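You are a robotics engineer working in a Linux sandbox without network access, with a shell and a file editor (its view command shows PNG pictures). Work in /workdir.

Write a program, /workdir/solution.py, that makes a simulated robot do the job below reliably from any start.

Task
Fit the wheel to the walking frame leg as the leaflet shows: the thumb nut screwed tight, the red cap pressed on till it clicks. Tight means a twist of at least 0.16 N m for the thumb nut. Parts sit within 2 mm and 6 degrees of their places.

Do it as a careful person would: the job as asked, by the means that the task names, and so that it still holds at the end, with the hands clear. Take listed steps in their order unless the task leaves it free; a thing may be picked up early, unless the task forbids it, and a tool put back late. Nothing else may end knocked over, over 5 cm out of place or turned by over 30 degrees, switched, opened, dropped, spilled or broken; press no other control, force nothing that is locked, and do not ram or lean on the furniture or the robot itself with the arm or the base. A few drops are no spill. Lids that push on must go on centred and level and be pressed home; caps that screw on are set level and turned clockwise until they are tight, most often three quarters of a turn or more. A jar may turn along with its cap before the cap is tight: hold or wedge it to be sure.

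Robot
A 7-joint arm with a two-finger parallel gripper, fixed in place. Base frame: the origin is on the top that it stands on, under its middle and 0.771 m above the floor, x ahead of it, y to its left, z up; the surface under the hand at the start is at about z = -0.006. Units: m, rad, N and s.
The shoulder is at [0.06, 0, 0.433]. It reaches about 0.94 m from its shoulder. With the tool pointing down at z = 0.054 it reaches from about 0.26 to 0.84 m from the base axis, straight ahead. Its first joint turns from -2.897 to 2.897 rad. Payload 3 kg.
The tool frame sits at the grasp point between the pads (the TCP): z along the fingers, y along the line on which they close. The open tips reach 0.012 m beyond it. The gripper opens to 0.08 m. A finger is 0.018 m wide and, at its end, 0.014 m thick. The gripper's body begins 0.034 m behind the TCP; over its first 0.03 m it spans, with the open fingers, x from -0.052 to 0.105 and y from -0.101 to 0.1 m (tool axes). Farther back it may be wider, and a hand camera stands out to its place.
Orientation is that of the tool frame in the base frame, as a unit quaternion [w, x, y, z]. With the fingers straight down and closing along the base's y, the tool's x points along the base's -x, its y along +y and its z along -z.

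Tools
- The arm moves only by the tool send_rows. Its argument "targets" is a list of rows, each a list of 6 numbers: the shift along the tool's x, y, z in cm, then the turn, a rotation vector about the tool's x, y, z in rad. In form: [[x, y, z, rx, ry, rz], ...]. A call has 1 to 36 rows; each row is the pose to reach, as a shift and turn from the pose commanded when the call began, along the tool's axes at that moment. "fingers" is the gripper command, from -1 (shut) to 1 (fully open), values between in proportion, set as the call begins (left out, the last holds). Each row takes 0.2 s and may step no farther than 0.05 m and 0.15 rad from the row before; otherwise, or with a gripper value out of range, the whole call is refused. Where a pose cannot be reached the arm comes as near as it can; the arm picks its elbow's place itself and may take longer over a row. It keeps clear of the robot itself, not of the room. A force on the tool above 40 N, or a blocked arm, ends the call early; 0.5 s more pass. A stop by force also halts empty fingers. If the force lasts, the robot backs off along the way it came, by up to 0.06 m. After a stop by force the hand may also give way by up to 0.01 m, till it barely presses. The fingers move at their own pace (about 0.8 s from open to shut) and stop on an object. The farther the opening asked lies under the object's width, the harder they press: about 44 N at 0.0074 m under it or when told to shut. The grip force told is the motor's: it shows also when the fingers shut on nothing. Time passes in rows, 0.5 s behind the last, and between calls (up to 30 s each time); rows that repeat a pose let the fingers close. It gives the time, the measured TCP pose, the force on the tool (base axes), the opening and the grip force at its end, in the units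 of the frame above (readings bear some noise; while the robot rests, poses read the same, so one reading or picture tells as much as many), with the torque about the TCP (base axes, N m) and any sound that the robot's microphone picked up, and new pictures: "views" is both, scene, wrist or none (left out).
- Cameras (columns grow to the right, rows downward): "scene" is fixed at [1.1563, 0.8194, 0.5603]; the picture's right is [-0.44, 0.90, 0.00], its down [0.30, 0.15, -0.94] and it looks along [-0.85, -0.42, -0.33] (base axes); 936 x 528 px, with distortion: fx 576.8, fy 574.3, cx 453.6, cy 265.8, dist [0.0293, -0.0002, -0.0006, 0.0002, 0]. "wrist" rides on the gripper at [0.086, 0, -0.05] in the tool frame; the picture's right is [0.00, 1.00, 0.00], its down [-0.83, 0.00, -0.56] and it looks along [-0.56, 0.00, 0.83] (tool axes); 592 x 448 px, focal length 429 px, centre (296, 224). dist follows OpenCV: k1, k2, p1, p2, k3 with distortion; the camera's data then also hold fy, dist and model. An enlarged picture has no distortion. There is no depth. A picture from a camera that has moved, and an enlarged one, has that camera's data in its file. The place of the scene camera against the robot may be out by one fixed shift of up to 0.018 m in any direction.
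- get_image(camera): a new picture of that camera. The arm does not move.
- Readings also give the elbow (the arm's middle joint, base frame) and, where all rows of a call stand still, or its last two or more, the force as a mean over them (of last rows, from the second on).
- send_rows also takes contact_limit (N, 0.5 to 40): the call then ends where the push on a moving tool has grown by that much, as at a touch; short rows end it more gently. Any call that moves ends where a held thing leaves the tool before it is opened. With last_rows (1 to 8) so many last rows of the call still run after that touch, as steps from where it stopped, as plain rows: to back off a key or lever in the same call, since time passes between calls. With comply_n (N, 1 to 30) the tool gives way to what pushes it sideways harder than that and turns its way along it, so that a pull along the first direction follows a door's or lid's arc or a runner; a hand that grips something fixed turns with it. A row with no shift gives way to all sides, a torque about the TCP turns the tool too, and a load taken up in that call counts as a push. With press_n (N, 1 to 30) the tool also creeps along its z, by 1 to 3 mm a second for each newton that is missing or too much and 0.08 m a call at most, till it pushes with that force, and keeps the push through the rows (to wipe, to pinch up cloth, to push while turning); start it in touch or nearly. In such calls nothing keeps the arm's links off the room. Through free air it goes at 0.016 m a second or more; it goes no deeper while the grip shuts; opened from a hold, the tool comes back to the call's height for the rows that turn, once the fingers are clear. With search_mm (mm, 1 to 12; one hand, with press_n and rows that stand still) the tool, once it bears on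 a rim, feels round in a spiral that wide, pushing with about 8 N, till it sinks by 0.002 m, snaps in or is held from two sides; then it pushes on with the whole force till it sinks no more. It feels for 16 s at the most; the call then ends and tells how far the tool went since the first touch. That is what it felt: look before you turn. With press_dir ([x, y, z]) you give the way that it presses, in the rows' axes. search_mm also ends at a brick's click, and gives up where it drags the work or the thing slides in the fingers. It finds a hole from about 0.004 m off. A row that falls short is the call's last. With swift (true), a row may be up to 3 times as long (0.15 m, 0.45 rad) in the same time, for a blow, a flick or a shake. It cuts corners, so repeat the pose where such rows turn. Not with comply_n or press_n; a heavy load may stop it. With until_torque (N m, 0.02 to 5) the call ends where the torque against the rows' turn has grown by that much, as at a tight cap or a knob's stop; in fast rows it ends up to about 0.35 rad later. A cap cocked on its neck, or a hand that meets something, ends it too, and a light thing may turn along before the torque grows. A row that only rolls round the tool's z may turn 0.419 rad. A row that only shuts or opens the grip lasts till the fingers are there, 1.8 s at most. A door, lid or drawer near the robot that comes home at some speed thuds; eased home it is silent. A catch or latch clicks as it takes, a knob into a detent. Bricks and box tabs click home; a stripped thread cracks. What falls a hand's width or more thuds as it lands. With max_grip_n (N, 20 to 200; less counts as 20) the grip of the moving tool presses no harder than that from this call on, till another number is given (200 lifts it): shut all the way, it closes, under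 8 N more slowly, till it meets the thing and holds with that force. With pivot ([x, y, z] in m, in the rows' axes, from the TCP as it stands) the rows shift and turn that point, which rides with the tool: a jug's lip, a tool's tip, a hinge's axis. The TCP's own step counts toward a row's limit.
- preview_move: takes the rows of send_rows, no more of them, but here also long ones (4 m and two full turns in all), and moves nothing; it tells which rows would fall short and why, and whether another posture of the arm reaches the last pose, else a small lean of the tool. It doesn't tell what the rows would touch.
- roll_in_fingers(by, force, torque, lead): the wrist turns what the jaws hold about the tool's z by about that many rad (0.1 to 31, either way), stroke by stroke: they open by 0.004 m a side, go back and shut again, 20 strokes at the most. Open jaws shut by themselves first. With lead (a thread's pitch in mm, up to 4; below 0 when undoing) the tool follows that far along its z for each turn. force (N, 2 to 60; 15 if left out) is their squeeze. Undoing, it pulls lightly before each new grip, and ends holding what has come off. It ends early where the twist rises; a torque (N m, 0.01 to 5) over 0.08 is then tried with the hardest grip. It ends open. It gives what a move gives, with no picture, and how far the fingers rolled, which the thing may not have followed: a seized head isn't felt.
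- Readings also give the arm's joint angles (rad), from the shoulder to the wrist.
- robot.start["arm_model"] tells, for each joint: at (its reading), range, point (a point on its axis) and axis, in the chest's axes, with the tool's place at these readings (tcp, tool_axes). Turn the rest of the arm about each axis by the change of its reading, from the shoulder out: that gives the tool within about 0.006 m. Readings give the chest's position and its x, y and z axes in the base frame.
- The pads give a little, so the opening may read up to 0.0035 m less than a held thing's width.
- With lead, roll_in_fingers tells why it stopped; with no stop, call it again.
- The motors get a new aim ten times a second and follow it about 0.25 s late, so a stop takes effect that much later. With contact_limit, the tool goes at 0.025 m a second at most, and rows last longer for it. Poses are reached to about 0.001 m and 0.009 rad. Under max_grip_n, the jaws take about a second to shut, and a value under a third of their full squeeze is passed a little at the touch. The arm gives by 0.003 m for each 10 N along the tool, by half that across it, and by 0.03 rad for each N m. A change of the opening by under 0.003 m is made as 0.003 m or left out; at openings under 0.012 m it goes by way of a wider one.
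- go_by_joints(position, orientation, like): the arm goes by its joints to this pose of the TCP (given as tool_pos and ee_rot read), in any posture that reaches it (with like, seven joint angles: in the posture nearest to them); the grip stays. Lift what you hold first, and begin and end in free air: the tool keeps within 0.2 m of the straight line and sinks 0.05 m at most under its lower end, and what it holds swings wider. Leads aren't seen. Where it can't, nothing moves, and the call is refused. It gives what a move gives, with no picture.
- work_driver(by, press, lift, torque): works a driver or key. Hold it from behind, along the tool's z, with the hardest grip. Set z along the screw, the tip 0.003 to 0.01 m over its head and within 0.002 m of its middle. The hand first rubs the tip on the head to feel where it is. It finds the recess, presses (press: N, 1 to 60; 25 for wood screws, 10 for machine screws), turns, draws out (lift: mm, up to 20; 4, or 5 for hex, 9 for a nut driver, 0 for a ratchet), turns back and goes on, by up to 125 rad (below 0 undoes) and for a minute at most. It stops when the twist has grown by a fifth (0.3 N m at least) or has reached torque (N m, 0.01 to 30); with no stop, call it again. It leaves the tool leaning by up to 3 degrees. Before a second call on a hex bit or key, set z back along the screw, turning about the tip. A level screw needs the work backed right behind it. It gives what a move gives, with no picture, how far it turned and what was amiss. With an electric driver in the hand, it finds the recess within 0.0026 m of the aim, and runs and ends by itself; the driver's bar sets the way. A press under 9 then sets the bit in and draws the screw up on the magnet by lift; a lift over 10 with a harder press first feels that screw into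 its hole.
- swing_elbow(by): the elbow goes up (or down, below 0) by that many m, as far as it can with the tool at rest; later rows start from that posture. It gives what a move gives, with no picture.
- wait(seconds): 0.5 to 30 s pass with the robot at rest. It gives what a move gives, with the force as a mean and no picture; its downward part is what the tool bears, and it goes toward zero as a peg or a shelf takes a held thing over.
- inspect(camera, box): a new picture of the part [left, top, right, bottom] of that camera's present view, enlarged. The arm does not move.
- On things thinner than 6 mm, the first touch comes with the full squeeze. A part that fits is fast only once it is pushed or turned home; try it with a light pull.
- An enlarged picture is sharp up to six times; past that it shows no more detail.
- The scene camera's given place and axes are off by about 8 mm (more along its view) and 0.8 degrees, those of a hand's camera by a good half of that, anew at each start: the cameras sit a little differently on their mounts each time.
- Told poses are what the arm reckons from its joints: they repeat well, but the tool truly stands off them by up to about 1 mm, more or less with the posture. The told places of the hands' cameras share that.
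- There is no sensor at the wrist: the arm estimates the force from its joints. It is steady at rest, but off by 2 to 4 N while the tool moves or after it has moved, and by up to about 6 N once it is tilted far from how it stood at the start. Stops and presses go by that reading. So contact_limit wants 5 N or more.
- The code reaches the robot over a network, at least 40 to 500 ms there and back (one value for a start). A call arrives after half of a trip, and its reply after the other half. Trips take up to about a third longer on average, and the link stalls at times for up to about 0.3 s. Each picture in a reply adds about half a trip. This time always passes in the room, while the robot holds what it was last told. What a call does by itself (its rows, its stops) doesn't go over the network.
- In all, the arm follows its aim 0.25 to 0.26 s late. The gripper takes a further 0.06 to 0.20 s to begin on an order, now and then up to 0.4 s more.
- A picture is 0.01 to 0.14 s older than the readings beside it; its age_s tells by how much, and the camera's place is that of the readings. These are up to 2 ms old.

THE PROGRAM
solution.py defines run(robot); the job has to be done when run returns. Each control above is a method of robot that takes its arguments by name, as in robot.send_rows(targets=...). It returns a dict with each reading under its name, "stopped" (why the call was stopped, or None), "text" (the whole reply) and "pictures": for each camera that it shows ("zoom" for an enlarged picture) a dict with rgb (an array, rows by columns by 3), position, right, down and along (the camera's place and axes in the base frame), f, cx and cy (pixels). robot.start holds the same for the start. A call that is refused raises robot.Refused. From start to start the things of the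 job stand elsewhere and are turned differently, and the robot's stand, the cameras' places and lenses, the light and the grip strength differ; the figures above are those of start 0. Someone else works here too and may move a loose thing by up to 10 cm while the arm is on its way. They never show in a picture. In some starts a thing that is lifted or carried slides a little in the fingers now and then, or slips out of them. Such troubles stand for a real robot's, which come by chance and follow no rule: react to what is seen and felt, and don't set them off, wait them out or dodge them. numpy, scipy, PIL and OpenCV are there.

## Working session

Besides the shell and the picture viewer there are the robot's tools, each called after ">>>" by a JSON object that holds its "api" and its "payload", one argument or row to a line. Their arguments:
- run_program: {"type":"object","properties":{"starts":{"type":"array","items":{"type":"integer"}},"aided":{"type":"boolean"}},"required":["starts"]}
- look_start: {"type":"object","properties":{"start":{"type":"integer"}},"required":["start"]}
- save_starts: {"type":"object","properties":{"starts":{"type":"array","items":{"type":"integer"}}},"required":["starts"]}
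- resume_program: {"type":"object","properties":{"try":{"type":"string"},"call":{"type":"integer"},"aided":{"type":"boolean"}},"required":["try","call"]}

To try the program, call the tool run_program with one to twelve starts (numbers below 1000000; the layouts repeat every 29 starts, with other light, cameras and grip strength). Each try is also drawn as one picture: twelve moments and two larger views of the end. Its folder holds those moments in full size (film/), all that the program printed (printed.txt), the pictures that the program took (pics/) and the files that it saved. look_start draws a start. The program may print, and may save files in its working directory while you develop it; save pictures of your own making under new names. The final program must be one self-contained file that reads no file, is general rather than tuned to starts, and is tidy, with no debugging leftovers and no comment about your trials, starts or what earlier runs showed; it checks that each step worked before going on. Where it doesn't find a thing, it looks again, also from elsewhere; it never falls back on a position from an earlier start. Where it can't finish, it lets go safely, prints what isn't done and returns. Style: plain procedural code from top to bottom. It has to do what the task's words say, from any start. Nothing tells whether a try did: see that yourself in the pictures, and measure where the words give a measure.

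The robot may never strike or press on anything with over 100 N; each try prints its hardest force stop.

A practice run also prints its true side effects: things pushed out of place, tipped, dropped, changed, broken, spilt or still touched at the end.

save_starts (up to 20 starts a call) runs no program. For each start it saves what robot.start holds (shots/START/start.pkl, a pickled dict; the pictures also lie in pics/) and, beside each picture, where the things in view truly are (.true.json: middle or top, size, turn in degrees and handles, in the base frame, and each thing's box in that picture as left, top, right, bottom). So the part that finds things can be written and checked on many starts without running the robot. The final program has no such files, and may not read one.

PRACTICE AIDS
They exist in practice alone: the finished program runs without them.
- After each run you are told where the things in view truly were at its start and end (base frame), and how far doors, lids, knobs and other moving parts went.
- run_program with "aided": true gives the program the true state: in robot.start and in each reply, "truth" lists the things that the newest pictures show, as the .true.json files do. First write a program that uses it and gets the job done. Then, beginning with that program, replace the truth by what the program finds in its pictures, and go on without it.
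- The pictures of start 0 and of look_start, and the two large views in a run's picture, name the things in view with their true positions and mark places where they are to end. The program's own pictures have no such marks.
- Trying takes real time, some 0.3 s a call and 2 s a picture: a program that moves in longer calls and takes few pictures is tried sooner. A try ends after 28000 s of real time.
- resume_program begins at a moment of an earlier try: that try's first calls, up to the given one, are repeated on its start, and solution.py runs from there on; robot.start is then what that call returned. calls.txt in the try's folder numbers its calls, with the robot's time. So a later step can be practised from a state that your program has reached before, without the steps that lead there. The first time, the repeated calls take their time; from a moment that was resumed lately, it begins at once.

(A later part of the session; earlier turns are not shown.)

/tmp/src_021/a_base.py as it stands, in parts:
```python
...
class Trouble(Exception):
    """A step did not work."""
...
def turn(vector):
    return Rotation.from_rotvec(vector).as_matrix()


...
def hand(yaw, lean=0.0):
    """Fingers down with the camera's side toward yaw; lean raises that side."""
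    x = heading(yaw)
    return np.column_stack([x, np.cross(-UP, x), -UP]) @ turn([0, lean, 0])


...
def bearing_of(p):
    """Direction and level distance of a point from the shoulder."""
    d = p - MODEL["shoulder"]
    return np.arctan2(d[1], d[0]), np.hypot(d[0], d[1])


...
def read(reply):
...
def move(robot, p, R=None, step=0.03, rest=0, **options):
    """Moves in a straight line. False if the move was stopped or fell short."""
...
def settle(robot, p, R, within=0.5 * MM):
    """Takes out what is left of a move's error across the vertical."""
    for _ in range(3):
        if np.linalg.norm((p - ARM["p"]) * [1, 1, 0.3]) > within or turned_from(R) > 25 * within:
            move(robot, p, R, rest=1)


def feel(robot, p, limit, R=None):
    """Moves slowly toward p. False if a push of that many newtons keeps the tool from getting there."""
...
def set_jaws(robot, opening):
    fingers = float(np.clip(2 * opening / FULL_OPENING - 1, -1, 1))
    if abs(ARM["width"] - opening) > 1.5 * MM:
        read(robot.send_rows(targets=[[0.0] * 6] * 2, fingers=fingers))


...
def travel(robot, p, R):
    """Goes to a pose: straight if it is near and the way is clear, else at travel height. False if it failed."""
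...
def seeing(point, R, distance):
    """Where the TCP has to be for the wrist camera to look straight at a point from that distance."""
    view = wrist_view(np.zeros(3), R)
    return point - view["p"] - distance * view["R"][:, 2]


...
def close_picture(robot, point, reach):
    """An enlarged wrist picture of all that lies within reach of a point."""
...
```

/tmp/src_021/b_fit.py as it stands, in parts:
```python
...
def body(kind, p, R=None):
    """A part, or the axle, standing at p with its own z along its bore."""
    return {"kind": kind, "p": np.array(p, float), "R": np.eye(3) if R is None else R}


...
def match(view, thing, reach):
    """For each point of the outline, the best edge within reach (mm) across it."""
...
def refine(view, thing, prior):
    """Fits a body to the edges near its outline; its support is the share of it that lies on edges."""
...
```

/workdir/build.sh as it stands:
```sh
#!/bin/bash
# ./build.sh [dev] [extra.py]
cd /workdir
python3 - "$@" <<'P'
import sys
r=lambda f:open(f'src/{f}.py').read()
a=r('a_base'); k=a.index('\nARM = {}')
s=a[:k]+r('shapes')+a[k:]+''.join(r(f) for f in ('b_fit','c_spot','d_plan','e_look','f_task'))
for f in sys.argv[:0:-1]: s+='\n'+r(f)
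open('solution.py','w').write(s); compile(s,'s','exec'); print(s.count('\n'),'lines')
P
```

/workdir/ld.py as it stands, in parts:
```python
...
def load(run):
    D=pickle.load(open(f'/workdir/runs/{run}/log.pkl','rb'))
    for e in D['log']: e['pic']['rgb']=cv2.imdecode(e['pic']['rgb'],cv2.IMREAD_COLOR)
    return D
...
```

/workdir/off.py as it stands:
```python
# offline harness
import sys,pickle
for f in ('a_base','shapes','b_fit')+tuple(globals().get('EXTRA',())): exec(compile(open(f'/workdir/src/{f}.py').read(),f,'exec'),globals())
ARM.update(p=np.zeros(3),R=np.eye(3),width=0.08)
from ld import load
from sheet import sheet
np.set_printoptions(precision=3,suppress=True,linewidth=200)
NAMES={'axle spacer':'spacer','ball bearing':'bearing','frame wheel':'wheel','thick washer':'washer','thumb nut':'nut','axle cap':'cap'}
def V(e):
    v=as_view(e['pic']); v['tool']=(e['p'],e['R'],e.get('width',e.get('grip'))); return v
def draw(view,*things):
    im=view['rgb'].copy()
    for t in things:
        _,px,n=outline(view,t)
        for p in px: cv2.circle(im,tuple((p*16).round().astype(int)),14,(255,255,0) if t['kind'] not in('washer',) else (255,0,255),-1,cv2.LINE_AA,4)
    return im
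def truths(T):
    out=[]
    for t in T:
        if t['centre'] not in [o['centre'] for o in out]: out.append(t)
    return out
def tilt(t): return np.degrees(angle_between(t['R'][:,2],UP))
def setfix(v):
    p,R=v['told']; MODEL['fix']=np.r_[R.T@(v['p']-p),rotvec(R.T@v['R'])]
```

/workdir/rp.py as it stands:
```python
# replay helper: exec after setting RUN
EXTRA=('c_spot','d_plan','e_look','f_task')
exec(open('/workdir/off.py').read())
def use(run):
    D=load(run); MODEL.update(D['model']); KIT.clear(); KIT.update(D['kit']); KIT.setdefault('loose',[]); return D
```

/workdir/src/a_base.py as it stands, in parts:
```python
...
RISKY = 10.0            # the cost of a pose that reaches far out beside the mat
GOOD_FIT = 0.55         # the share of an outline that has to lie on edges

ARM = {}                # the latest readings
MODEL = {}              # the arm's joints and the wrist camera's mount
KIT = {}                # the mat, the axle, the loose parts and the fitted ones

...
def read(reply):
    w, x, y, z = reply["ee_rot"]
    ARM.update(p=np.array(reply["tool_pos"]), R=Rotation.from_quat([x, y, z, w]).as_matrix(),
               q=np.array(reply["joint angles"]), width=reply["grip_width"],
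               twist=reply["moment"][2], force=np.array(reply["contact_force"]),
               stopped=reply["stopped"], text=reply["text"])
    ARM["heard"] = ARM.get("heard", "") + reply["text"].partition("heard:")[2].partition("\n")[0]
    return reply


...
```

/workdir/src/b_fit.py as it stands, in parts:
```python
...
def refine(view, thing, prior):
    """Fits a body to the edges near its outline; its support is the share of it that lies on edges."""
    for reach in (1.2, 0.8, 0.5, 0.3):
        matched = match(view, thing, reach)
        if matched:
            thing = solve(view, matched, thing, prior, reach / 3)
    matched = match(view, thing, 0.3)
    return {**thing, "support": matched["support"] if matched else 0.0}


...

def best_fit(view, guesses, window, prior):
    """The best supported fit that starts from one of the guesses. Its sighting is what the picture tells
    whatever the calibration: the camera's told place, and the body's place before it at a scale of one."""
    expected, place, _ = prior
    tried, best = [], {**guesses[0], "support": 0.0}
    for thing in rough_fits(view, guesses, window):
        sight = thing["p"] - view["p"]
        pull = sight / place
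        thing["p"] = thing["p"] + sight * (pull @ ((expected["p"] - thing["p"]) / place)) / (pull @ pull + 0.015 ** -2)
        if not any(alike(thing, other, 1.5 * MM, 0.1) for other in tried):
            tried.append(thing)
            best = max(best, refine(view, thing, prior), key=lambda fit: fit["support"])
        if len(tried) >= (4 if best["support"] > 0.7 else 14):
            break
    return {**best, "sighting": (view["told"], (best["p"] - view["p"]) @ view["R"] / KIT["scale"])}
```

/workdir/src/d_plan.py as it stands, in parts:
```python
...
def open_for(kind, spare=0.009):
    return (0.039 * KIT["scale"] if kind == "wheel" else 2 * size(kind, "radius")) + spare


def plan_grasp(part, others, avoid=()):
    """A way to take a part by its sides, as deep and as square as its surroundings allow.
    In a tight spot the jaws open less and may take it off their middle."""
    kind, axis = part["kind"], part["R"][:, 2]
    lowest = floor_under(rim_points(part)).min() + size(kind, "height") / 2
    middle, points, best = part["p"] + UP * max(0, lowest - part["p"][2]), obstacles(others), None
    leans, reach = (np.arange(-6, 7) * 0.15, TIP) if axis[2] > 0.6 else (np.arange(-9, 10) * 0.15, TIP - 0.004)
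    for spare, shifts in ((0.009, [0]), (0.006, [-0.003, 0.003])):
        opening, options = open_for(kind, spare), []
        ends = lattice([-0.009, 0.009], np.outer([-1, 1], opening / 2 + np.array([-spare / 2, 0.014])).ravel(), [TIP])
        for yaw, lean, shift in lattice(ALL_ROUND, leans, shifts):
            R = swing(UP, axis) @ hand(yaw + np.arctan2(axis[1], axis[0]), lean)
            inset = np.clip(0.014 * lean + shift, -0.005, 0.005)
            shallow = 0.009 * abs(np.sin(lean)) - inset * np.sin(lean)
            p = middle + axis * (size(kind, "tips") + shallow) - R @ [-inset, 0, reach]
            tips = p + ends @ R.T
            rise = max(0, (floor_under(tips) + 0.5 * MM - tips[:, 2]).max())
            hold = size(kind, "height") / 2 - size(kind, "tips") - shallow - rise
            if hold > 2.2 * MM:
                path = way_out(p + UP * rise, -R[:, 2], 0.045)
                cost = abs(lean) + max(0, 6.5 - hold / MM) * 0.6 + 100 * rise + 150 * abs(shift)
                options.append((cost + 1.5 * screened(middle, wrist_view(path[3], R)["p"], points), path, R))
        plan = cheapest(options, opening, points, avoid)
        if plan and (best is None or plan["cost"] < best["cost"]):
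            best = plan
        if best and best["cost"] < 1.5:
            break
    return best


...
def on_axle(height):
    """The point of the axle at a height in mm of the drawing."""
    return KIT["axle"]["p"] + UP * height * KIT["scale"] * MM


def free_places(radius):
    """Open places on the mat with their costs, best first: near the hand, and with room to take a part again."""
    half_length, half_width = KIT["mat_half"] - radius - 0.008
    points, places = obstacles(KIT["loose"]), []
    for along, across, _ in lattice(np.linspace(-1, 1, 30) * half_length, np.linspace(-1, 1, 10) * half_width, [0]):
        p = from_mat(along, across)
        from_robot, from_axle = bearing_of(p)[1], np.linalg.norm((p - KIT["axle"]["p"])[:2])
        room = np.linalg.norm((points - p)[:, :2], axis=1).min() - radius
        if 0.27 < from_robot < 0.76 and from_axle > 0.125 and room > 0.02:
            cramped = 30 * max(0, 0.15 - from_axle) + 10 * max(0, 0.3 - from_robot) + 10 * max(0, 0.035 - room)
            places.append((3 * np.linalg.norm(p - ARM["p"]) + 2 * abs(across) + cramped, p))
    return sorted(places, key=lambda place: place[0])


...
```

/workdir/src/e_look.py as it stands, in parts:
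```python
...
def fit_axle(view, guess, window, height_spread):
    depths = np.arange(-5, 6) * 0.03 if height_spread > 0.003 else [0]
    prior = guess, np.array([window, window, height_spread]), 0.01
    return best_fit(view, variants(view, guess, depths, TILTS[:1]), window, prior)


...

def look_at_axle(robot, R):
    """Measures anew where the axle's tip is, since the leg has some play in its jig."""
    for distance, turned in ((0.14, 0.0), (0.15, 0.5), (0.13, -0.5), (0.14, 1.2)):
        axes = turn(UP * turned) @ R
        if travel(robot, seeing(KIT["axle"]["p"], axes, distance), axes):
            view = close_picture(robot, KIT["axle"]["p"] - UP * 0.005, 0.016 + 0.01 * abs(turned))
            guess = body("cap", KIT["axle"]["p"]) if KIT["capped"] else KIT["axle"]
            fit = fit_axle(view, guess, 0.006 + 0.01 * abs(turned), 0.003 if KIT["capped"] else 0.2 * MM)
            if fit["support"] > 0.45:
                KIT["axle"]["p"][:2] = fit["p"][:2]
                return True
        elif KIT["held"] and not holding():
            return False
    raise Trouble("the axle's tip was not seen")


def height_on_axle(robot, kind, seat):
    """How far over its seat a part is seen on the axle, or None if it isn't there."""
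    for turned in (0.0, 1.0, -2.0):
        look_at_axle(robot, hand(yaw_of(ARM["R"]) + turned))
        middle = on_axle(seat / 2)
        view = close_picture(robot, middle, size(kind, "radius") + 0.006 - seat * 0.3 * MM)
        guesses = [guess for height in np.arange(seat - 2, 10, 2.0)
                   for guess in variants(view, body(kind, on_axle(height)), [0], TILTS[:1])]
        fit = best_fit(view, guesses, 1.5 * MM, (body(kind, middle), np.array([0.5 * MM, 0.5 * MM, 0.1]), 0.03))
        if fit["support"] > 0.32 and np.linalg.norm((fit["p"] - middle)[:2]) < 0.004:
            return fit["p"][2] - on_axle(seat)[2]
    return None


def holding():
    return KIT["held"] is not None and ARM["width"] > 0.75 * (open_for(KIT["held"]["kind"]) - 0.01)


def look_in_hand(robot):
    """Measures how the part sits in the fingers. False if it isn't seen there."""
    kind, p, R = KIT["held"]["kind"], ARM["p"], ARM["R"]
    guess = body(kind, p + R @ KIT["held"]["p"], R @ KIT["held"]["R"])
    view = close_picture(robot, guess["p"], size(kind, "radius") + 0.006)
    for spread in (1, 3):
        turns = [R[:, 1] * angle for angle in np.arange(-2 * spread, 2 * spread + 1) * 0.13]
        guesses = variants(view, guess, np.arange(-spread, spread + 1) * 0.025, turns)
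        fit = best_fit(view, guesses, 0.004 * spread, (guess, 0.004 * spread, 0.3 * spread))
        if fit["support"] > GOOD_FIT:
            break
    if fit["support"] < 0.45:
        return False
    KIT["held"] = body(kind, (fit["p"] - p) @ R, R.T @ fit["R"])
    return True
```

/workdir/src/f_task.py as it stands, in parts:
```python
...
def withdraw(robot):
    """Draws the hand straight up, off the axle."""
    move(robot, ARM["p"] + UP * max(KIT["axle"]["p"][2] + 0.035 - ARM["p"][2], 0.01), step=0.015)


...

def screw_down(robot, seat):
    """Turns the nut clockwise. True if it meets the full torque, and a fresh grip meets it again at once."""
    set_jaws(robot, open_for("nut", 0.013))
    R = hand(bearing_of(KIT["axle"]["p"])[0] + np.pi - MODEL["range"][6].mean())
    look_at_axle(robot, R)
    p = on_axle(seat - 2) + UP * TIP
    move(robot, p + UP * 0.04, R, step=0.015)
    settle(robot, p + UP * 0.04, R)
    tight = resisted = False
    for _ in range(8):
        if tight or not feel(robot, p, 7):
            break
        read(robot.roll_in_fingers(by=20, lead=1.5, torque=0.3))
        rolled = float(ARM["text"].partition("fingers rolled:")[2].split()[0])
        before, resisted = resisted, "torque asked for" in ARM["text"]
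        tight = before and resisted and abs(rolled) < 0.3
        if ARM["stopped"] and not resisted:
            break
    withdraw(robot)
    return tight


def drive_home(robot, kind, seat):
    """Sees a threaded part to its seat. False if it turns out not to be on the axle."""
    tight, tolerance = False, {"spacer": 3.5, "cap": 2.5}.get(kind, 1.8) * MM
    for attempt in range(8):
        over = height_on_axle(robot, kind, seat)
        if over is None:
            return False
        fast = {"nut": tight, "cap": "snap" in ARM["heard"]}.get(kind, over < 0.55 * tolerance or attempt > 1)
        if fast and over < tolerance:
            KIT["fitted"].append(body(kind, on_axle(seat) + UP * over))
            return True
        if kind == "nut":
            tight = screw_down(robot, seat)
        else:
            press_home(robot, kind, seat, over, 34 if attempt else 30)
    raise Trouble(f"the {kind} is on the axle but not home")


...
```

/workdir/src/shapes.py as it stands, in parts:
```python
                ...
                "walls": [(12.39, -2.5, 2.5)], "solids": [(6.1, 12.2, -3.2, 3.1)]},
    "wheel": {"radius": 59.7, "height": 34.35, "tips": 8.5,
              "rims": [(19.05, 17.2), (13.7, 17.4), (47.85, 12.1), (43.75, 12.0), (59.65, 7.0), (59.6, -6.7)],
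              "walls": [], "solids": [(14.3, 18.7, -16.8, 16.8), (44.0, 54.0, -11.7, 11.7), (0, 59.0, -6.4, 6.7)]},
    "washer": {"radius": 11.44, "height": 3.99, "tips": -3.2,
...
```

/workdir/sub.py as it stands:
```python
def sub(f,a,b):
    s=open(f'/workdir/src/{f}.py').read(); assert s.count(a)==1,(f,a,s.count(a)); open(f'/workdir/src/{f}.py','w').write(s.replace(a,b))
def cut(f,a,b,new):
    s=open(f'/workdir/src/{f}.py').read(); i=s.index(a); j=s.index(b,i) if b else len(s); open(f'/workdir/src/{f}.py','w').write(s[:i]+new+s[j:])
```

```bash
cd /workdir && cp -r src /tmp/src_023 && python3 - <<'P'
exec(open('/workdir/sub.py').read())
cut('f_task','def screw_down(robot, seat):','def drive_home(','''def twist(robot, p, angle, torque):
    """Takes the nut at p and turns it clockwise, by about that angle at most. True if it meets the torque."""
    while angle > 0.5 and feel(robot, p, 7):
        read(robot.roll_in_fingers(by=float(min(angle, 20)), lead=PITCH / MM, torque=torque))
        if "torque asked for" in ARM["text"]:
            return True
        if ARM["stopped"]:
            break
        angle -= max(float(ARM["text"].partition("fingers rolled:")[2].split()[0]), 3.0)
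    return False


def screw_down(robot, seat, over):
    """Runs the nut down and tightens it. True if a fresh grip then finds it tight."""
    set_jaws(robot, open_for("nut", 0.013))
    R = hand(bearing_of(KIT["axle"]["p"])[0] + np.pi - MODEL["range"][6].mean())
    look_at_axle(robot, R)
    p = on_axle(seat - 2) + UP * TIP
    move(robot, p + UP * 0.04, R, step=0.015)
    settle(robot, p + UP * 0.04, R)
    twist(robot, p, 2 * np.pi * (over / PITCH + 1), TIGHTENING_TORQUE)
    tight = ARM["width"] > open_for("nut") and twist(robot, p, 1.5, PROOF_TORQUE)
    withdraw(robot)
    return tight


''')
sub('f_task','tight = screw_down(robot, seat)','tight = screw_down(robot, seat, over)')
sub('a_base','''GOOD_FIT = 0.55         # the share of an outline that has to lie on edges
''','''GOOD_FIT = 0.55         # the share of an outline that has to lie on edges
PITCH = 0.0015          # of the axle's thread
FULL_TORQUE = 0.25      # N m, to which the nut is tightened
PROOF_TORQUE = 0.22     # N m, which it then has to stand
''')
sub('f_task','TIGHTENING_TORQUE','FULL_TORQUE')
sub('a_base','''               twist=reply["moment"][2], force=np.array(reply["contact_force"]),
               stopped=reply["stopped"], text=reply["text"])''','''               force=np.array(reply["contact_force"]), stopped=reply["stopped"], text=reply["text"])''')
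cut('e_look','def look_at_axle(robot, R):','def height_on_axle(','''def look_at_axle(robot, R):
    """Measures anew where the axle's tip is, since the leg has some play in its jig.
    A large shift counts only once a look from another side bears it out."""
    places = [KIT["axle"]["p"][:2].copy()]
    for distance, turned in ((0.14, 0.0), (0.15, 0.55), (0.13, -0.55), (0.14, -1.1), (0.14, 1.1)):
        axes = turn(UP * turned) @ R
        if travel(robot, seeing(KIT["axle"]["p"], axes, distance), axes):
            view = close_picture(robot, KIT["axle"]["p"] - UP * 0.005, 0.016 + 0.01 * abs(turned))
            guess = body("cap" if KIT["capped"] else "axle", KIT["axle"]["p"])
            fit = fit_axle(view, guess, 0.006 + 0.01 * abs(turned), 0.003 if KIT["capped"] else 0.2 * MM)
            if fit["support"] > 0.45:
                if np.linalg.norm(places - fit["p"][:2], axis=1).min() < 0.002:
                    KIT["axle"]["p"][:2] = fit["p"][:2]
                    return True
                places.append(fit["p"][:2])
        elif KIT["held"] and not holding():
            return False
    raise Trouble("the axle's tip was not seen")


''')
sub('e_look','''    for spread in (1, 3):
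        turns''','''    fit = {"support": 0.0}
    for spread in (1, 3):
        turns''')
sub('e_look','''        fit = best_fit(view, guesses, 0.004 * spread, (guess, 0.004 * spread, 0.3 * spread))''','''        fit = better(fit, best_fit(view, guesses, 0.004 * spread, (guess, 0.004 * spread, 0.3 * spread)))''')
sub('b_fit','''def best_fit(''','''def better(a, b):
    return a if a["support"] >= b["support"] else b


def best_fit(''')
sub('b_fit','''best = max(best, refine(view, thing, prior), key=lambda fit: fit["support"])''','best = better(best, refine(view, thing, prior))')
sub('b_fit','''    for reach in (1.2, 0.8, 0.5, 0.3):''','''    for reach in [2.4, 1.6] * (thing["kind"] == "wheel") + [1.2, 0.8, 0.5, 0.3]:''')
sub('shapes','"tips": 8.5','"tips": 6.5')
sub('d_plan','''                cost = abs(lean) + max(0, 6.5 - hold / MM) * 0.6 + 100 * rise + 150 * abs(shift)
''','''                edge_on = max(0, -lean - 0.15) * (kind == "wheel")
                cost = abs(lean) + 3 * edge_on + max(0, 6.5 - hold / MM) * 0.6 + 100 * rise + 150 * abs(shift)
''')
sub('d_plan','''        if 0.27 < from_robot < 0.76 and from_axle > 0.125 and room > 0.02:
            cramped = 30 * max(0, 0.15 - from_axle) + 10 * max(0, 0.3 - from_robot) + 10 * max(0, 0.035 - room)
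''','''        if 0.27 < from_robot < 0.83 and from_axle > 0.125 and room > max(0.03 - radius, 0.008):
            stretch = max(0, 0.3 - from_robot, from_robot - 0.73)
            cramped = 30 * max(0, 0.15 - from_axle) + 10 * stretch + 10 * max(0, 0.035 - room)
''')
P
cat > t_sh.py <<'P'
exec(open('/workdir/rp.py').read())
import copy
S0=copy.deepcopy(SHAPES['wheel'])
for run,i in (('020_start40',48),('023_start69',45),('023_start69',46)):
    D=use(run); e=D['log'][i]; MODEL['fix']=e['fix']; v=V(e); f=e['fits'][0]; o=[]
    for r in np.arange(52,58,0.5):
        SHAPES['wheel']['rims']=[(r,-12.0)]
        m=match(v,f['fit'],0.3); o.append((r,len(m['points']),round(float(m['support']),2)) if m else (r,None))
    print(run,i,[tuple(float(x) if x is not None else None for x in a) for a in o]); SHAPES['wheel']=copy.deepcopy(S0)
P
python3 t_sh.py; cat t_plan.py
```

```text
020_start40 48 [(52.0, None), (52.5, None), (53.0, None), (53.5, None), (54.0, 28.0, 0.22), (54.5, 30.0, 0.09), (55.0, 32.0, 0.37), (55.5, 33.0, 0.25), (56.0, 34.0, 0.25), (56.5, 36.0, 0.21), (57.0, 35.0, 0.13), (57.5, 35.0, 0.2)]
023_start69 45 [(52.0, None), (52.5, None), (53.0, None), (53.5, 15.0, 0.95), (54.0, 35.0, 0.31), (54.5, 36.0, 0.11), (55.0, 37.0, 0.09), (55.5, 38.0, 0.1), (56.0, 39.0, 0.05), (56.5, 40.0, 0.08), (57.0, 41.0, 0.09), (57.5, 42.0, 0.1)]
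023_start69 46 [(52.0, None), (52.5, None), (53.0, None), (53.5, 15.0, 0.93), (54.0, 35.0, 0.41), (54.5, 36.0, 0.13), (55.0, 37.0, 0.18), (55.5, 38.0, 0.18), (56.0, 39.0, 0.16), (56.5, 40.0, 0.17), (57.0, 41.0, 0.13), (57.5, 42.0, 0.12)]
exec(open('/workdir/rp.py').read())
import glob,os,sys,time
for r in sorted(glob.glob('/workdir/runs/'+sys.argv[1])):
    D=use(os.path.basename(r)); out=[]
    for P in D['plans']:
        if 'reach' not in P['who'] or P['avoid']: continue
        ARM.update(P['arm']); t=time.process_time()
        n=plan_grasp(P['part'],P['others'],P['avoid']); o=P['result']; t=time.process_time()-t
        f=lambda p:'None' if p is None else f"{p['cost']:.1f}/{np.degrees(np.arcsin(p['R'][2,0])):.0f}/{np.degrees(yaw_of(p['R'])):.0f}"
        if f(n)!=f(o) or t>5 or n['cost']>2: out.append(f"{P['part']['kind']} {f(o)}->{f(n)} ({t:.0f}s)")
    print(os.path.basename(r),'; '.join(out))
```

```bash
cd /workdir && python3 - <<'P'
exec(open('/workdir/sub.py').read())
sub('shapes','''"rims": [(19.05, 17.2), (13.7, 17.4), (47.85, 12.1), (43.75, 12.0), (59.65, 7.0), (59.6, -6.7)],''','''"rims": [(19.05, 17.2), (13.7, 17.4), (47.85, 12.1), (43.75, 12.0),
                       (59.65, 7.0), (59.6, -6.7), (53.5, -12.0)],''')
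P
time python3 t_plan.py '023*'; python3 - <<'P'
import json,glob,numpy as np
o=[]
for f in glob.glob('/workdir/shots/*/pics/*.true.json'):
    T=json.load(open(f)); T=T if isinstance(T,list) else T.get('things',T)
    for t in T:
        if t['name']=='frame wheel': c=t.get('centre') or t.get('middle'); o.append((round(float(np.hypot(c[0]-0.06,c[1])),3),f.split('/')[3]))
print(sorted(set(o))[-14:])
P
```

```text
023_start61 cap 0.2/0/-45->0.1/0/-150 (0s); nut 0.7/26/-105->0.6/26/-105 (1s)
023_start63 
023_start64 
023_start65 
023_start66 
023_start68 cap 0.1/0/-165->0.1/0/-75 (0s)
023_start69 spacer 0.8/0/-165->0.7/0/-150 (1s); wheel 0.5/-26/105->0.7/26/-120 (1s); wheel 0.8/-26/113->0.9/27/-111 (1s)
023_start71 spacer 0.1/0/146->0.0/0/161 (0s)
023_start72 spacer 0.1/0/180->0.1/0/-165 (0s); spacer 0.0/0/-173->0.0/0/-158 (0s)
023_start73 
023_start74 wheel 0.5/-26/-105->0.7/26/45 (1s)
023_start75 spacer 0.3/9/120->0.4/-9/-60 (0s); spacer 0.3/9/121->0.4/-9/-59 (0s)
[(0.747, '17'), (0.747, '46'), (0.769, '34'), (0.769, '38'), (0.769, '5'), (0.769, '9'), (0.771, '18'), (0.771, '47'), (0.809, '2'), (0.809, '31'), (0.82, '11'), (0.82, '40'), (0.825, '16'), (0.825, '45')]
real	0m31.351s
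user	0m31.211s
sys	0m0.194s
```

```bash
cd /workdir; ./build.sh dev
```

```text
1530 lines
```

>>> {"api": "run_program", "payload": {
  "starts": [71,74,69,89,98,103,76,77]
}}

```text
start 71: the program ran to its end; ended at 643 s after 345 calls; force stops 0; side effects: none; picture: runs/025_start71/film.png
truly, at the start (base frame, m): walking frame leg middle [0.317, 0.045, 0.048], turned -2.0 degrees; axle spacer middle [0.462, -0.041, 0.001], turned 59.0 degrees; ball bearing middle [0.288, -0.097, -0.003], turned -27.0 degrees; frame wheel middle [0.732, -0.004, 0.012], turned -116.0 degrees; ball bearing middle [0.242, -0.077, -0.001], turned 93.0 degrees; thick washer middle [0.534, -0.061, 0.005], turned -2.0 degrees; thumb nut middle [0.593, -0.094, 0.003], turned 72.0 degrees; axle cap middle [0.552, -0.024, 0.002], turned -141.0 degrees; crusher lever middle [0.478, 0.228, 0.136], turned to 80.0 degrees (shut 0.0, open 80.0); hearing aid dryer start button middle [0.444, 0.457, 0.05], slid to -0.0 (shut 0.0, open 0.003); rechargeable battery middle [0.478, 0.388, 0.017], turned 88.0 degrees; rechargeable battery middle [0.508, 0.387, 0.017], turned 88.0 degrees; tablet crusher middle [0.552, 0.225, 0.025], turned 88.0 degrees; hearing aid dryer lid middle [0.413, 0.517, 0.053], turned to -0.0 degrees (shut 0.0, open 105.0); battery charger lid middle [0.573, 0.514, 0.06], turned to -0.0 degrees (shut 0.0, open 105.0); hearing aid dryer middle [0.412, 0.501, 0.019], turned -2.0 degrees
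truly, at the end (base frame, m): walking frame leg middle [0.315, 0.045, 0.048], turned -2.0 degrees; frame wheel middle [0.443, 0.039, 0.053], turned -116.0 degrees; ball bearing middle [0.443, 0.039, 0.068], turned 46.0 degrees; thumb nut middle [0.443, 0.039, 0.083], turned -108.0 degrees; axle cap middle [0.443, 0.039, 0.099], turned -144.0 degrees; crusher lever middle [0.478, 0.228, 0.136], turned to 80.0 degrees (shut 0.0, open 80.0); wheel jig middle [0.443, 0.007, 0.005], turned -2.0 degrees; tablet crusher middle [0.552, 0.225, 0.025], turned 88.0 degrees; right hearing aid middle [0.388, 0.302, 0.001], turned -2.0 degrees; hearing aid dish middle [0.365, 0.302, -0.001], turned -2.0 degrees; left hearing aid middle [0.342, 0.303, 0.001], turned -2.0 degrees; comb middle [0.202, 0.239, -0.006], turned -4.0 degrees; sunday lid middle [0.69, 0.278, 0.015], turned to -0.0 degrees (shut 0.0, open 115.0); rechargeable battery middle [0.508, 0.387, 0.017], turned 88.0 degrees; tablet counting tray middle [0.769, 0.157, -0.003], turned -2.0 degrees; monday lid middle [0.718, 0.277, 0.015], turned to -0.0 degrees (shut 0.0, open 115.0)
truly, parts that move: crusher lever turns from 0 (shut) to 80 (open) degrees: 80 at the start, 80 to 80 on the way, 80 at the end; hearing aid dryer start button slides from 0 (shut) to 3 (open) mm: -0 at the start, -0 to -0 on the way, -0 at the end; hearing aid dryer lid turns from 0 (shut) to 105 (open) degrees: -0 at the start, -0 to -0 on the way, -0 at the end; battery charger lid turns from 0 (shut) to 105 (open) degrees: -0 at the start, -0 to -0 on the way, -0 at the end; sunday lid turns from 0 (shut) to 115 (open) degrees: -0 at the start, -0 to -0 on the way, -0 at the end; monday lid turns from 0 (shut) to 115 (open) degrees: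 -0 at the start, -0 to -0 on the way, -0 at the end; tuesday lid turns from 0 (shut) to 115 (open) degrees: -0 at the start, -0 to -0 on the way, -0 at the end; top hearing drawer slides from 0 (shut) to 380 (open) mm: 0 at the start, 0 to 0 on the way, 0 at the end
Done: the wheel is fitted, the nut is tight and the cap has clicked on.

start 74: the program ran to its end; ended at 691 s after 411 calls; force stops 0; side effects: none; picture: runs/025_start74/film.png
truly, at the start (base frame, m): walking frame leg middle [0.056, 0.487, 0.049], turned 75.0 degrees; axle spacer middle [0.186, 0.529, 0.001], turned -90.0 degrees; ball bearing middle [0.162, 0.462, -0.001], turned 55.0 degrees; frame wheel middle [0.188, 0.815, 0.012], turned 143.0 degrees; ball bearing middle [0.123, 0.369, -0.001], turned 75.0 degrees; thick washer middle [0.209, 0.679, 0.005], turned 75.0 degrees; thumb nut middle [0.152, 0.692, 0.003], turned 158.0 degrees; axle cap middle [0.166, 0.637, 0.003], turned -162.0 degrees; wheel jig middle [0.121, 0.604, 0.005], turned 75.0 degrees
truly, at the end (base frame, m): walking frame leg middle [0.056, 0.487, 0.049], turned 75.0 degrees; frame wheel middle [0.089, 0.612, 0.054], turned 143.0 degrees; thumb nut middle [0.088, 0.612, 0.085], turned -22.0 degrees; axle cap middle [0.088, 0.612, 0.101], turned -162.0 degrees; crusher lever middle [-0.087, 0.686, 0.136], turned to 80.0 degrees (shut 0.0, open 80.0); wheel jig middle [0.121, 0.604, 0.005], turned 75.0 degrees; tablet crusher middle [-0.069, 0.757, 0.025], turned 165.0 degrees; right hearing aid middle [-0.179, 0.614, 0.001], turned 75.0 degrees; hearing aid dish middle [-0.185, 0.591, -0.001], turned 75.0 degrees; tablet middle [0.053, 0.906, -0.002], turned 165.0 degrees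; tablet middle [0.015, 0.917, -0.002], turned 165.0 degrees; comb middle [-0.157, 0.419, -0.006], turned 73.0 degrees; sunday lid middle [-0.091, 0.904, 0.015], turned to -0.0 degrees (shut 0.0, open 115.0); tablet middle [0.065, 0.95, -0.002], turned 165.0 degrees; rechargeable battery middle [-0.244, 0.721, 0.017], turned 165.0 degrees; rechargeable battery middle [-0.236, 0.75, 0.017], turned 165.0 degrees
truly, parts that move: crusher lever turns from 0 (shut) to 80 (open) degrees: 80 at the start, 80 to 80 on the way, 80 at the end; top hearing drawer slides from 0 (shut) to 380 (open) mm: 37 at the start, 37 to 37 on the way, 37 at the end; top tablet drawer slides from 0 (shut) to 380 (open) mm: 0 at the start, 0 to 0 on the way, 0 at the end; sunday lid turns from 0 (shut) to 115 (open) degrees: -0 at the start, -0 to -0 on the way, -0 at the end
Done: the wheel is fitted, the nut is tight and the cap has clicked on.

start 69: the program ran to its end; ended at 607 s after 317 calls; force stops 0; side effects: none; picture: runs/025_start69/film.png
truly, at the start (base frame, m): walking frame leg middle [0.098, -0.375, 0.047], turned -82.0 degrees; axle spacer middle [0.147, -0.414, 0.0], turned -2.0 degrees; ball bearing middle [-0.037, -0.397, -0.002], turned 109.0 degrees; frame wheel middle [0.125, -0.817, 0.01], turned -37.0 degrees; ball bearing middle [-0.049, -0.335, -0.003], turned -109.0 degrees; thick washer middle [0.032, -0.606, 0.004], turned -82.0 degrees; thumb nut middle [0.022, -0.659, 0.002], turned -64.0 degrees; axle cap middle [0.118, -0.636, 0.002], turned -118.0 degrees; crusher lever middle [0.307, -0.5, 0.135], turned to 80.0 degrees (shut 0.0, open 80.0); right hearing aid middle [0.363, -0.398, 0.0], turned -82.0 degrees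; left hearing aid middle [0.357, -0.352, 0.0], turned -82.0 degrees; hearing aid dish middle [0.36, -0.375, -0.002], turned -82.0 degrees; tablet crusher middle [0.317, -0.573, 0.024], turned 8.0 degrees; wheel jig middle [0.083, -0.505, 0.004], turned -82.0 degrees; comb middle [0.268, -0.226, -0.007], turned -84.0 degrees; rechargeable battery middle [0.464, -0.471, 0.016], turned 8.0 degrees
truly, at the end (base frame, m): walking frame leg middle [0.097, -0.37, 0.047], turned -82.0 degrees; frame wheel middle [0.116, -0.496, 0.052], turned -171.0 degrees; ball bearing middle [0.116, -0.496, 0.067], turned -110.0 degrees; thumb nut middle [0.115, -0.495, 0.083], turned 141.0 degrees; axle cap middle [0.115, -0.495, 0.098], turned -119.0 degrees; crusher lever middle [0.307, -0.5, 0.135], turned to 80.0 degrees (shut 0.0, open 80.0); wheel jig middle [0.083, -0.505, 0.004], turned -82.0 degrees; tablet crusher middle [0.317, -0.573, 0.024], turned 8.0 degrees; hearing aid dish middle [0.36, -0.375, -0.002], turned -82.0 degrees; left hearing aid middle [0.357, -0.352, 0.0], turned -82.0 degrees; tablet middle [0.263, -0.757, -0.002], turned 8.0 degrees; tablet middle [0.303, -0.752, -0.002], turned 8.0 degrees; comb middle [0.268, -0.226, -0.007], turned -84.0 degrees; sunday lid middle [0.395, -0.699, 0.014], turned to -0.0 degrees (shut 0.0, open 115.0); tablet middle [0.269, -0.802, -0.002], turned 8.0 degrees; rechargeable battery middle [0.464, -0.471, 0.016], turned 8.0 degrees
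truly, parts that move: crusher lever turns from 0 (shut) to 80 (open) degrees: 80 at the start, 80 to 80 on the way, 80 at the end; top hearing drawer slides from 0 (shut) to 380 (open) mm: 0 at the start, 0 to 0 on the way, 0 at the end; top tablet drawer slides from 0 (shut) to 380 (open) mm: 0 at the start, 0 to 0 on the way, 0 at the end; sunday lid turns from 0 (shut) to 115 (open) degrees: -0 at the start, -0 to -0 on the way, -0 at the end
Done: the wheel is fitted, the nut is tight and the cap has clicked on.

start 89: the program ran to its end; ended at 530 s after 307 calls; force stops 0; side effects: none; picture: runs/025_start89/film.png
truly, at the start (base frame, m): walking frame leg middle [0.03, 0.406, 0.05], turned 75.0 degrees; axle spacer middle [0.154, 0.519, 0.001], turned -173.0 degrees; ball bearing middle [0.116, 0.35, -0.001], turned 75.0 degrees; frame wheel middle [0.219, 0.793, 0.013], turned -23.0 degrees; ball bearing middle [0.154, 0.327, -0.001], turned 108.0 degrees; thick washer middle [0.187, 0.603, 0.005], turned 75.0 degrees; thumb nut middle [0.145, 0.68, 0.003], turned 6.0 degrees; axle cap middle [0.047, 0.718, 0.002], turned -152.0 degrees
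truly, at the end (base frame, m): walking frame leg middle [0.03, 0.404, 0.05], turned 76.0 degrees; frame wheel middle [0.063, 0.533, 0.055], turned -24.0 degrees; ball bearing middle [0.063, 0.533, 0.071], turned 107.0 degrees; thumb nut middle [0.063, 0.533, 0.087], turned -30.0 degrees; axle cap middle [0.063, 0.533, 0.104], turned -152.0 degrees; crusher lever middle [-0.112, 0.608, 0.135], turned to 80.0 degrees (shut 0.0, open 80.0); wheel jig middle [0.096, 0.526, 0.005], turned 75.0 degrees; tablet crusher middle [-0.094, 0.679, 0.024], turned 165.0 degrees; right hearing aid middle [-0.203, 0.535, 0.0], turned 75.0 degrees; hearing aid dish middle [-0.209, 0.512, -0.002], turned 75.0 degrees; left hearing aid middle [-0.215, 0.49, 0.0], turned 75.0 degrees; tablet middle [0.028, 0.828, -0.002], turned 165.0 degrees; tablet middle [-0.011, 0.838, -0.002], turned 165.0 degrees; comb middle [-0.181, 0.34, -0.006], turned 73.0 degrees; sunday lid middle [-0.116, 0.825, 0.015], turned to -0.0 degrees (shut 0.0, open 115.0); rechargeable battery middle [-0.269, 0.641, 0.016], turned 165.0 degrees
truly, parts that move: crusher lever turns from 0 (shut) to 80 (open) degrees: 80 at the start, 80 to 80 on the way, 80 at the end; top hearing drawer slides from 0 (shut) to 380 (open) mm: 0 at the start, 0 to 0 on the way, 0 at the end; top tablet drawer slides from 0 (shut) to 380 (open) mm: 0 at the start, 0 to 0 on the way, 0 at the end; sunday lid turns from 0 (shut) to 115 (open) degrees: -0 at the start, -0 to -0 on the way, -0 at the end
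Done: the wheel is fitted, the nut is tight and the cap has clicked on.

start 98: the program ran to its end; ended at 595 s after 335 calls; force stops 0; side effects: none; picture: runs/025_start98/film.png
truly, at the start (base frame, m): walking frame leg middle [0.098, -0.375, 0.047], turned -82.0 degrees; axle spacer middle [0.147, -0.414, 0.0], turned -2.0 degrees; ball bearing middle [-0.037, -0.397, -0.002], turned 109.0 degrees; frame wheel middle [0.125, -0.817, 0.01], turned -37.0 degrees; ball bearing middle [-0.049, -0.335, -0.003], turned -109.0 degrees; thick washer middle [0.032, -0.606, 0.004], turned -82.0 degrees; thumb nut middle [0.022, -0.659, 0.002], turned -64.0 degrees; axle cap middle [0.118, -0.636, 0.002], turned -118.0 degrees; crusher lever middle [0.307, -0.5, 0.135], turned to 80.0 degrees (shut 0.0, open 80.0); ultraviolet sanitiser start button middle [0.479, -0.226, 0.049], slid to -0.0 (shut 0.0, open 0.003); left hearing aid middle [0.357, -0.352, 0.0], turned -82.0 degrees; hearing aid dish middle [0.36, -0.375, -0.002], turned -82.0 degrees; right hearing aid middle [0.363, -0.398, 0.0], turned -82.0 degrees; hearing aid dryer start button middle [0.526, -0.425, 0.049], slid to -0.0 (shut 0.0, open 0.003); toothbrush middle [0.345, -0.204, -0.001], turned -78.0 degrees; wheel leaflet middle [0.623, -0.175, 0.471], turned -83.0 degrees
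truly, at the end (base frame, m): walking frame leg middle [0.098, -0.375, 0.047], turned -82.0 degrees; frame wheel middle [0.115, -0.5, 0.052], turned -172.0 degrees; thumb nut middle [0.115, -0.501, 0.083], turned 141.0 degrees; axle cap middle [0.115, -0.501, 0.098], turned -118.0 degrees; crusher lever middle [0.307, -0.5, 0.135], turned to 80.0 degrees (shut 0.0, open 80.0); wheel jig middle [0.083, -0.505, 0.004], turned -82.0 degrees; tablet crusher middle [0.317, -0.573, 0.024], turned 8.0 degrees; right hearing aid middle [0.363, -0.398, 0.0], turned -82.0 degrees; hearing aid dish middle [0.36, -0.375, -0.002], turned -82.0 degrees; left hearing aid middle [0.357, -0.352, 0.0], turned -82.0 degrees; tablet middle [0.263, -0.757, -0.002], turned 8.0 degrees; comb middle [0.268, -0.226, -0.007], turned -84.0 degrees; tablet middle [0.303, -0.752, -0.002], turned 8.0 degrees; sunday lid middle [0.395, -0.699, 0.014], turned to -0.0 degrees (shut 0.0, open 115.0); rechargeable battery middle [0.464, -0.471, 0.016], turned 8.0 degrees; tablet middle [0.269, -0.802, -0.002], turned 8.0 degrees
truly, parts that move: crusher lever turns from 0 (shut) to 80 (open) degrees: 80 at the start, 80 to 80 on the way, 80 at the end; ultraviolet sanitiser start button slides from 0 (shut) to 3 (open) mm: -0 at the start, -0 to -0 on the way, -0 at the end; hearing aid dryer start button slides from 0 (shut) to 3 (open) mm: -0 at the start, -0 to -0 on the way, -0 at the end; top hearing drawer slides from 0 (shut) to 380 (open) mm: 0 at the start, 0 to 0 on the way, 0 at the end; top tablet drawer slides from 0 (shut) to 380 (open) mm: 0 at the start, 0 to 0 on the way, 0 at the end; sunday lid turns from 0 (shut) to 115 (open) degrees: -0 at the start, -0 to -0 on the way,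 -0 at the end
Done: the wheel is fitted, the nut is tight and the cap has clicked on.

start 103: the program ran to its end; ended at 151 s after 121 calls; force stops 0; side effects: none; picture: runs/025_start103/film.png
truly, at the start (base frame, m): walking frame leg middle [0.056, 0.487, 0.049], turned 75.0 degrees; axle spacer middle [0.186, 0.529, 0.001], turned -89.0 degrees; ball bearing middle [0.162, 0.462, -0.001], turned 55.0 degrees; frame wheel middle [0.188, 0.815, 0.012], turned 143.0 degrees; ball bearing middle [0.122, 0.369, -0.001], turned 75.0 degrees; thick washer middle [0.209, 0.679, 0.005], turned 75.0 degrees; thumb nut middle [0.152, 0.692, 0.003], turned 158.0 degrees; axle cap middle [0.165, 0.637, 0.003], turned -162.0 degrees
truly, at the end (base frame, m): walking frame leg middle [0.055, 0.485, 0.049], turned 75.0 degrees; axle spacer middle [0.088, 0.611, 0.029], turned -89.0 degrees; ball bearing middle [0.088, 0.61, 0.064], turned 55.0 degrees; frame wheel middle [0.159, 0.845, 0.012], turned 143.0 degrees; ball bearing middle [0.122, 0.369, -0.001], turned 75.0 degrees; thick washer middle [0.209, 0.679, 0.005], turned 75.0 degrees; thumb nut middle [0.152, 0.692, 0.003], turned 158.0 degrees; axle cap middle [0.165, 0.637, 0.003], turned -162.0 degrees; wheel jig middle [0.121, 0.604, 0.005], turned 75.0 degrees; crusher lever middle [-0.087, 0.686, 0.136], turned to 80.0 degrees (shut 0.0, open 80.0); tablet crusher middle [-0.069, 0.757, 0.025], turned 165.0 degrees; tablet middle [0.053, 0.906, -0.002], turned 165.0 degrees; right hearing aid middle [-0.179, 0.614, 0.001], turned 75.0 degrees; hearing aid dish middle [-0.185, 0.591, -0.001], turned 75.0 degrees; left hearing aid middle [-0.19, 0.57, 0.001], turned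 75.0 degrees; tablet middle [0.014, 0.917, -0.002], turned 165.0 degrees
truly, parts that move: crusher lever turns from 0 (shut) to 80 (open) degrees: 80 at the start, 80 to 80 on the way, 80 at the end; sunday lid turns from 0 (shut) to 115 (open) degrees: -0 at the start, -0 to -0 on the way, -0 at the end; top hearing drawer slides from 0 (shut) to 380 (open) mm: 37 at the start, 37 to 37 on the way, 37 at the end
Not done: the axle's tip was not seen. Still to fit: bearing, wheel, bearing, washer, nut, cap.

start 76: the program ran to its end; ended at 605 s after 374 calls; force stops 0; side effects: none; picture: runs/025_start76/film.png
truly, at the start (base frame, m): walking frame leg middle [0.011, 0.394, 0.05], turned 81.0 degrees; axle spacer middle [0.16, 0.485, 0.0], turned 159.0 degrees; ball bearing middle [0.165, 0.391, -0.004], turned -42.0 degrees; frame wheel middle [0.128, 0.768, 0.012], turned 33.0 degrees; ball bearing middle [0.155, 0.344, -0.003], turned 79.0 degrees; thick washer middle [0.15, 0.61, 0.004], turned 81.0 degrees; thumb nut middle [0.021, 0.583, 0.002], turned 88.0 degrees; axle cap middle [0.096, 0.577, 0.002], turned -54.0 degrees; crusher lever middle [-0.149, 0.583, 0.134], turned to 80.0 degrees (shut 0.0, open 80.0); wheel jig middle [0.066, 0.523, 0.004], turned 81.0 degrees; tablet crusher middle [-0.138, 0.655, 0.023], turned 171.0 degrees; tablet counting tray middle [-0.045, 0.864, -0.005], turned 81.0 degrees; sunday lid middle [-0.175, 0.799, 0.014], turned to -0.0 degrees (shut 0.0, open 115.0)
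truly, at the end (base frame, m): walking frame leg middle [0.011, 0.391, 0.05], turned 81.0 degrees; frame wheel middle [0.032, 0.526, 0.055], turned 36.0 degrees; ball bearing middle [0.032, 0.525, 0.071], turned 76.0 degrees; thumb nut middle [0.032, 0.525, 0.088], turned -159.0 degrees; axle cap middle [0.032, 0.525, 0.105], turned -54.0 degrees; crusher lever middle [-0.149, 0.583, 0.134], turned to 80.0 degrees (shut 0.0, open 80.0); wheel jig middle [0.066, 0.523, 0.004], turned 81.0 degrees; tablet crusher middle [-0.138, 0.655, 0.023], turned 171.0 degrees; tablet middle [-0.032, 0.816, -0.003], turned 171.0 degrees; tablet middle [-0.072, 0.822, -0.003], turned 171.0 degrees; sunday lid middle [-0.175, 0.799, 0.014], turned to -0.0 degrees (shut 0.0, open 115.0); tablet middle [-0.025, 0.861, -0.003], turned 171.0 degrees; rechargeable battery middle [-0.308, 0.601, 0.015], turned 171.0 degrees; rechargeable battery middle [-0.304, 0.63, 0.015], turned 171.0 degrees; tablet counting tray middle [-0.045, 0.864, -0.005], turned 81.0 degrees; monday lid middle [-0.171, 0.826, 0.014], turned to -0.0 degrees (shut 0.0, open 115.0)
truly, parts that move: crusher lever turns from 0 (shut) to 80 (open) degrees: 80 at the start, 80 to 80 on the way, 80 at the end; sunday lid turns from 0 (shut) to 115 (open) degrees: -0 at the start, -0 to -0 on the way, -0 at the end; monday lid turns from 0 (shut) to 115 (open) degrees: -0 at the start, -0 to -0 on the way, -0 at the end; tuesday lid turns from 0 (shut) to 115 (open) degrees: -0 at the start, -0 to -0 on the way, -0 at the end; wednesday lid turns from 0 (shut) to 115 (open) degrees: -0 at the start, -0 to -0 on the way, -0 at the end; top hearing drawer slides from 0 (shut) to 380 (open) mm: 0 at the start, 0 to 0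 on the way, 0 at the end; top tablet drawer slides from 0 (shut) to 380 (open) mm: 66.4 at the start, 66.4 to 66.4 on the way, 66.4 at the end
Done: the wheel is fitted, the nut is tight and the cap has clicked on.

start 77: the program ran to its end; ended at 552 s after 336 calls; force stops 0; side effects: none; picture: runs/025_start77/film.png
truly, at the start (base frame, m): walking frame leg middle [0.156, 0.285, 0.052], turned 51.0 degrees; axle spacer middle [0.292, 0.277, 0.003], turned 19.0 degrees; ball bearing middle [0.276, 0.197, 0.0], turned -27.0 degrees; frame wheel middle [0.429, 0.578, 0.015], turned -111.0 degrees; ball bearing middle [0.227, 0.209, 0.001], turned 5.0 degrees; thick washer middle [0.382, 0.4, 0.007], turned 51.0 degrees; thumb nut middle [0.462, 0.442, 0.005], turned 176.0 degrees; axle cap middle [0.325, 0.378, 0.004], turned 0.0 degrees; wheel jig middle [0.267, 0.367, 0.007], turned 51.0 degrees; crusher lever middle [0.111, 0.528, 0.137], turned to 80.0 degrees (shut 0.0, open 80.0); tablet crusher middle [0.158, 0.585, 0.026], turned 141.0 degrees; hearing aid dish middle [-0.016, 0.482, 0.0], turned 51.0 degrees; left hearing aid middle [-0.031, 0.464, 0.002], turned 51.0 degrees; comb middle [-0.063, 0.313, -0.004], turned 49.0 degrees; tablet middle [0.33, 0.67, 0.0], turned 141.0 degrees
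truly, at the end (base frame, m): walking frame leg middle [0.155, 0.285, 0.052], turned 51.0 degrees; ball bearing middle [0.241, 0.389, 0.073], turned -25.0 degrees; frame wheel middle [0.241, 0.388, 0.058], turned -110.0 degrees; thumb nut middle [0.241, 0.388, 0.09], turned 141.0 degrees; axle cap middle [0.241, 0.388, 0.106], turned 1.0 degrees; crusher lever middle [0.111, 0.528, 0.137], turned to 80.0 degrees (shut 0.0, open 80.0); wheel jig middle [0.267, 0.367, 0.007], turned 51.0 degrees; tablet crusher middle [0.158, 0.585, 0.026], turned 141.0 degrees; hearing aid dish middle [-0.016, 0.482, 0.0], turned 51.0 degrees; left hearing aid middle [-0.031, 0.464, 0.002], turned 51.0 degrees; tablet middle [0.33, 0.67, 0.0], turned 141.0 degrees; tablet middle [0.299, 0.695, 0.0], turned 141.0 degrees; comb middle [-0.063, 0.313, -0.004], turned 49.0 degrees; sunday lid middle [0.198, 0.727, 0.017], turned to -0.0 degrees (shut 0.0, open 115.0); tablet middle [0.359, 0.705, 0.0], turned 141.0 degrees; rechargeable battery middle [-0.017, 0.624, 0.018], turned 141.0 degrees
truly, parts that move: crusher lever turns from 0 (shut) to 80 (open) degrees: 80 at the start, 80 to 80 on the way, 80 at the end; sunday lid turns from 0 (shut) to 115 (open) degrees: -0 at the start, -0 to -0 on the way, -0 at the end; top hearing drawer slides from 0 (shut) to 380 (open) mm: 0 at the start, 0 to 0 on the way, 0 at the end; top tablet drawer slides from 0 (shut) to 380 (open) mm: 0 at the start, 0 to 0 on the way, 0 at the end
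Done: the wheel is fitted, the nut is tight and the cap has clicked on.
```

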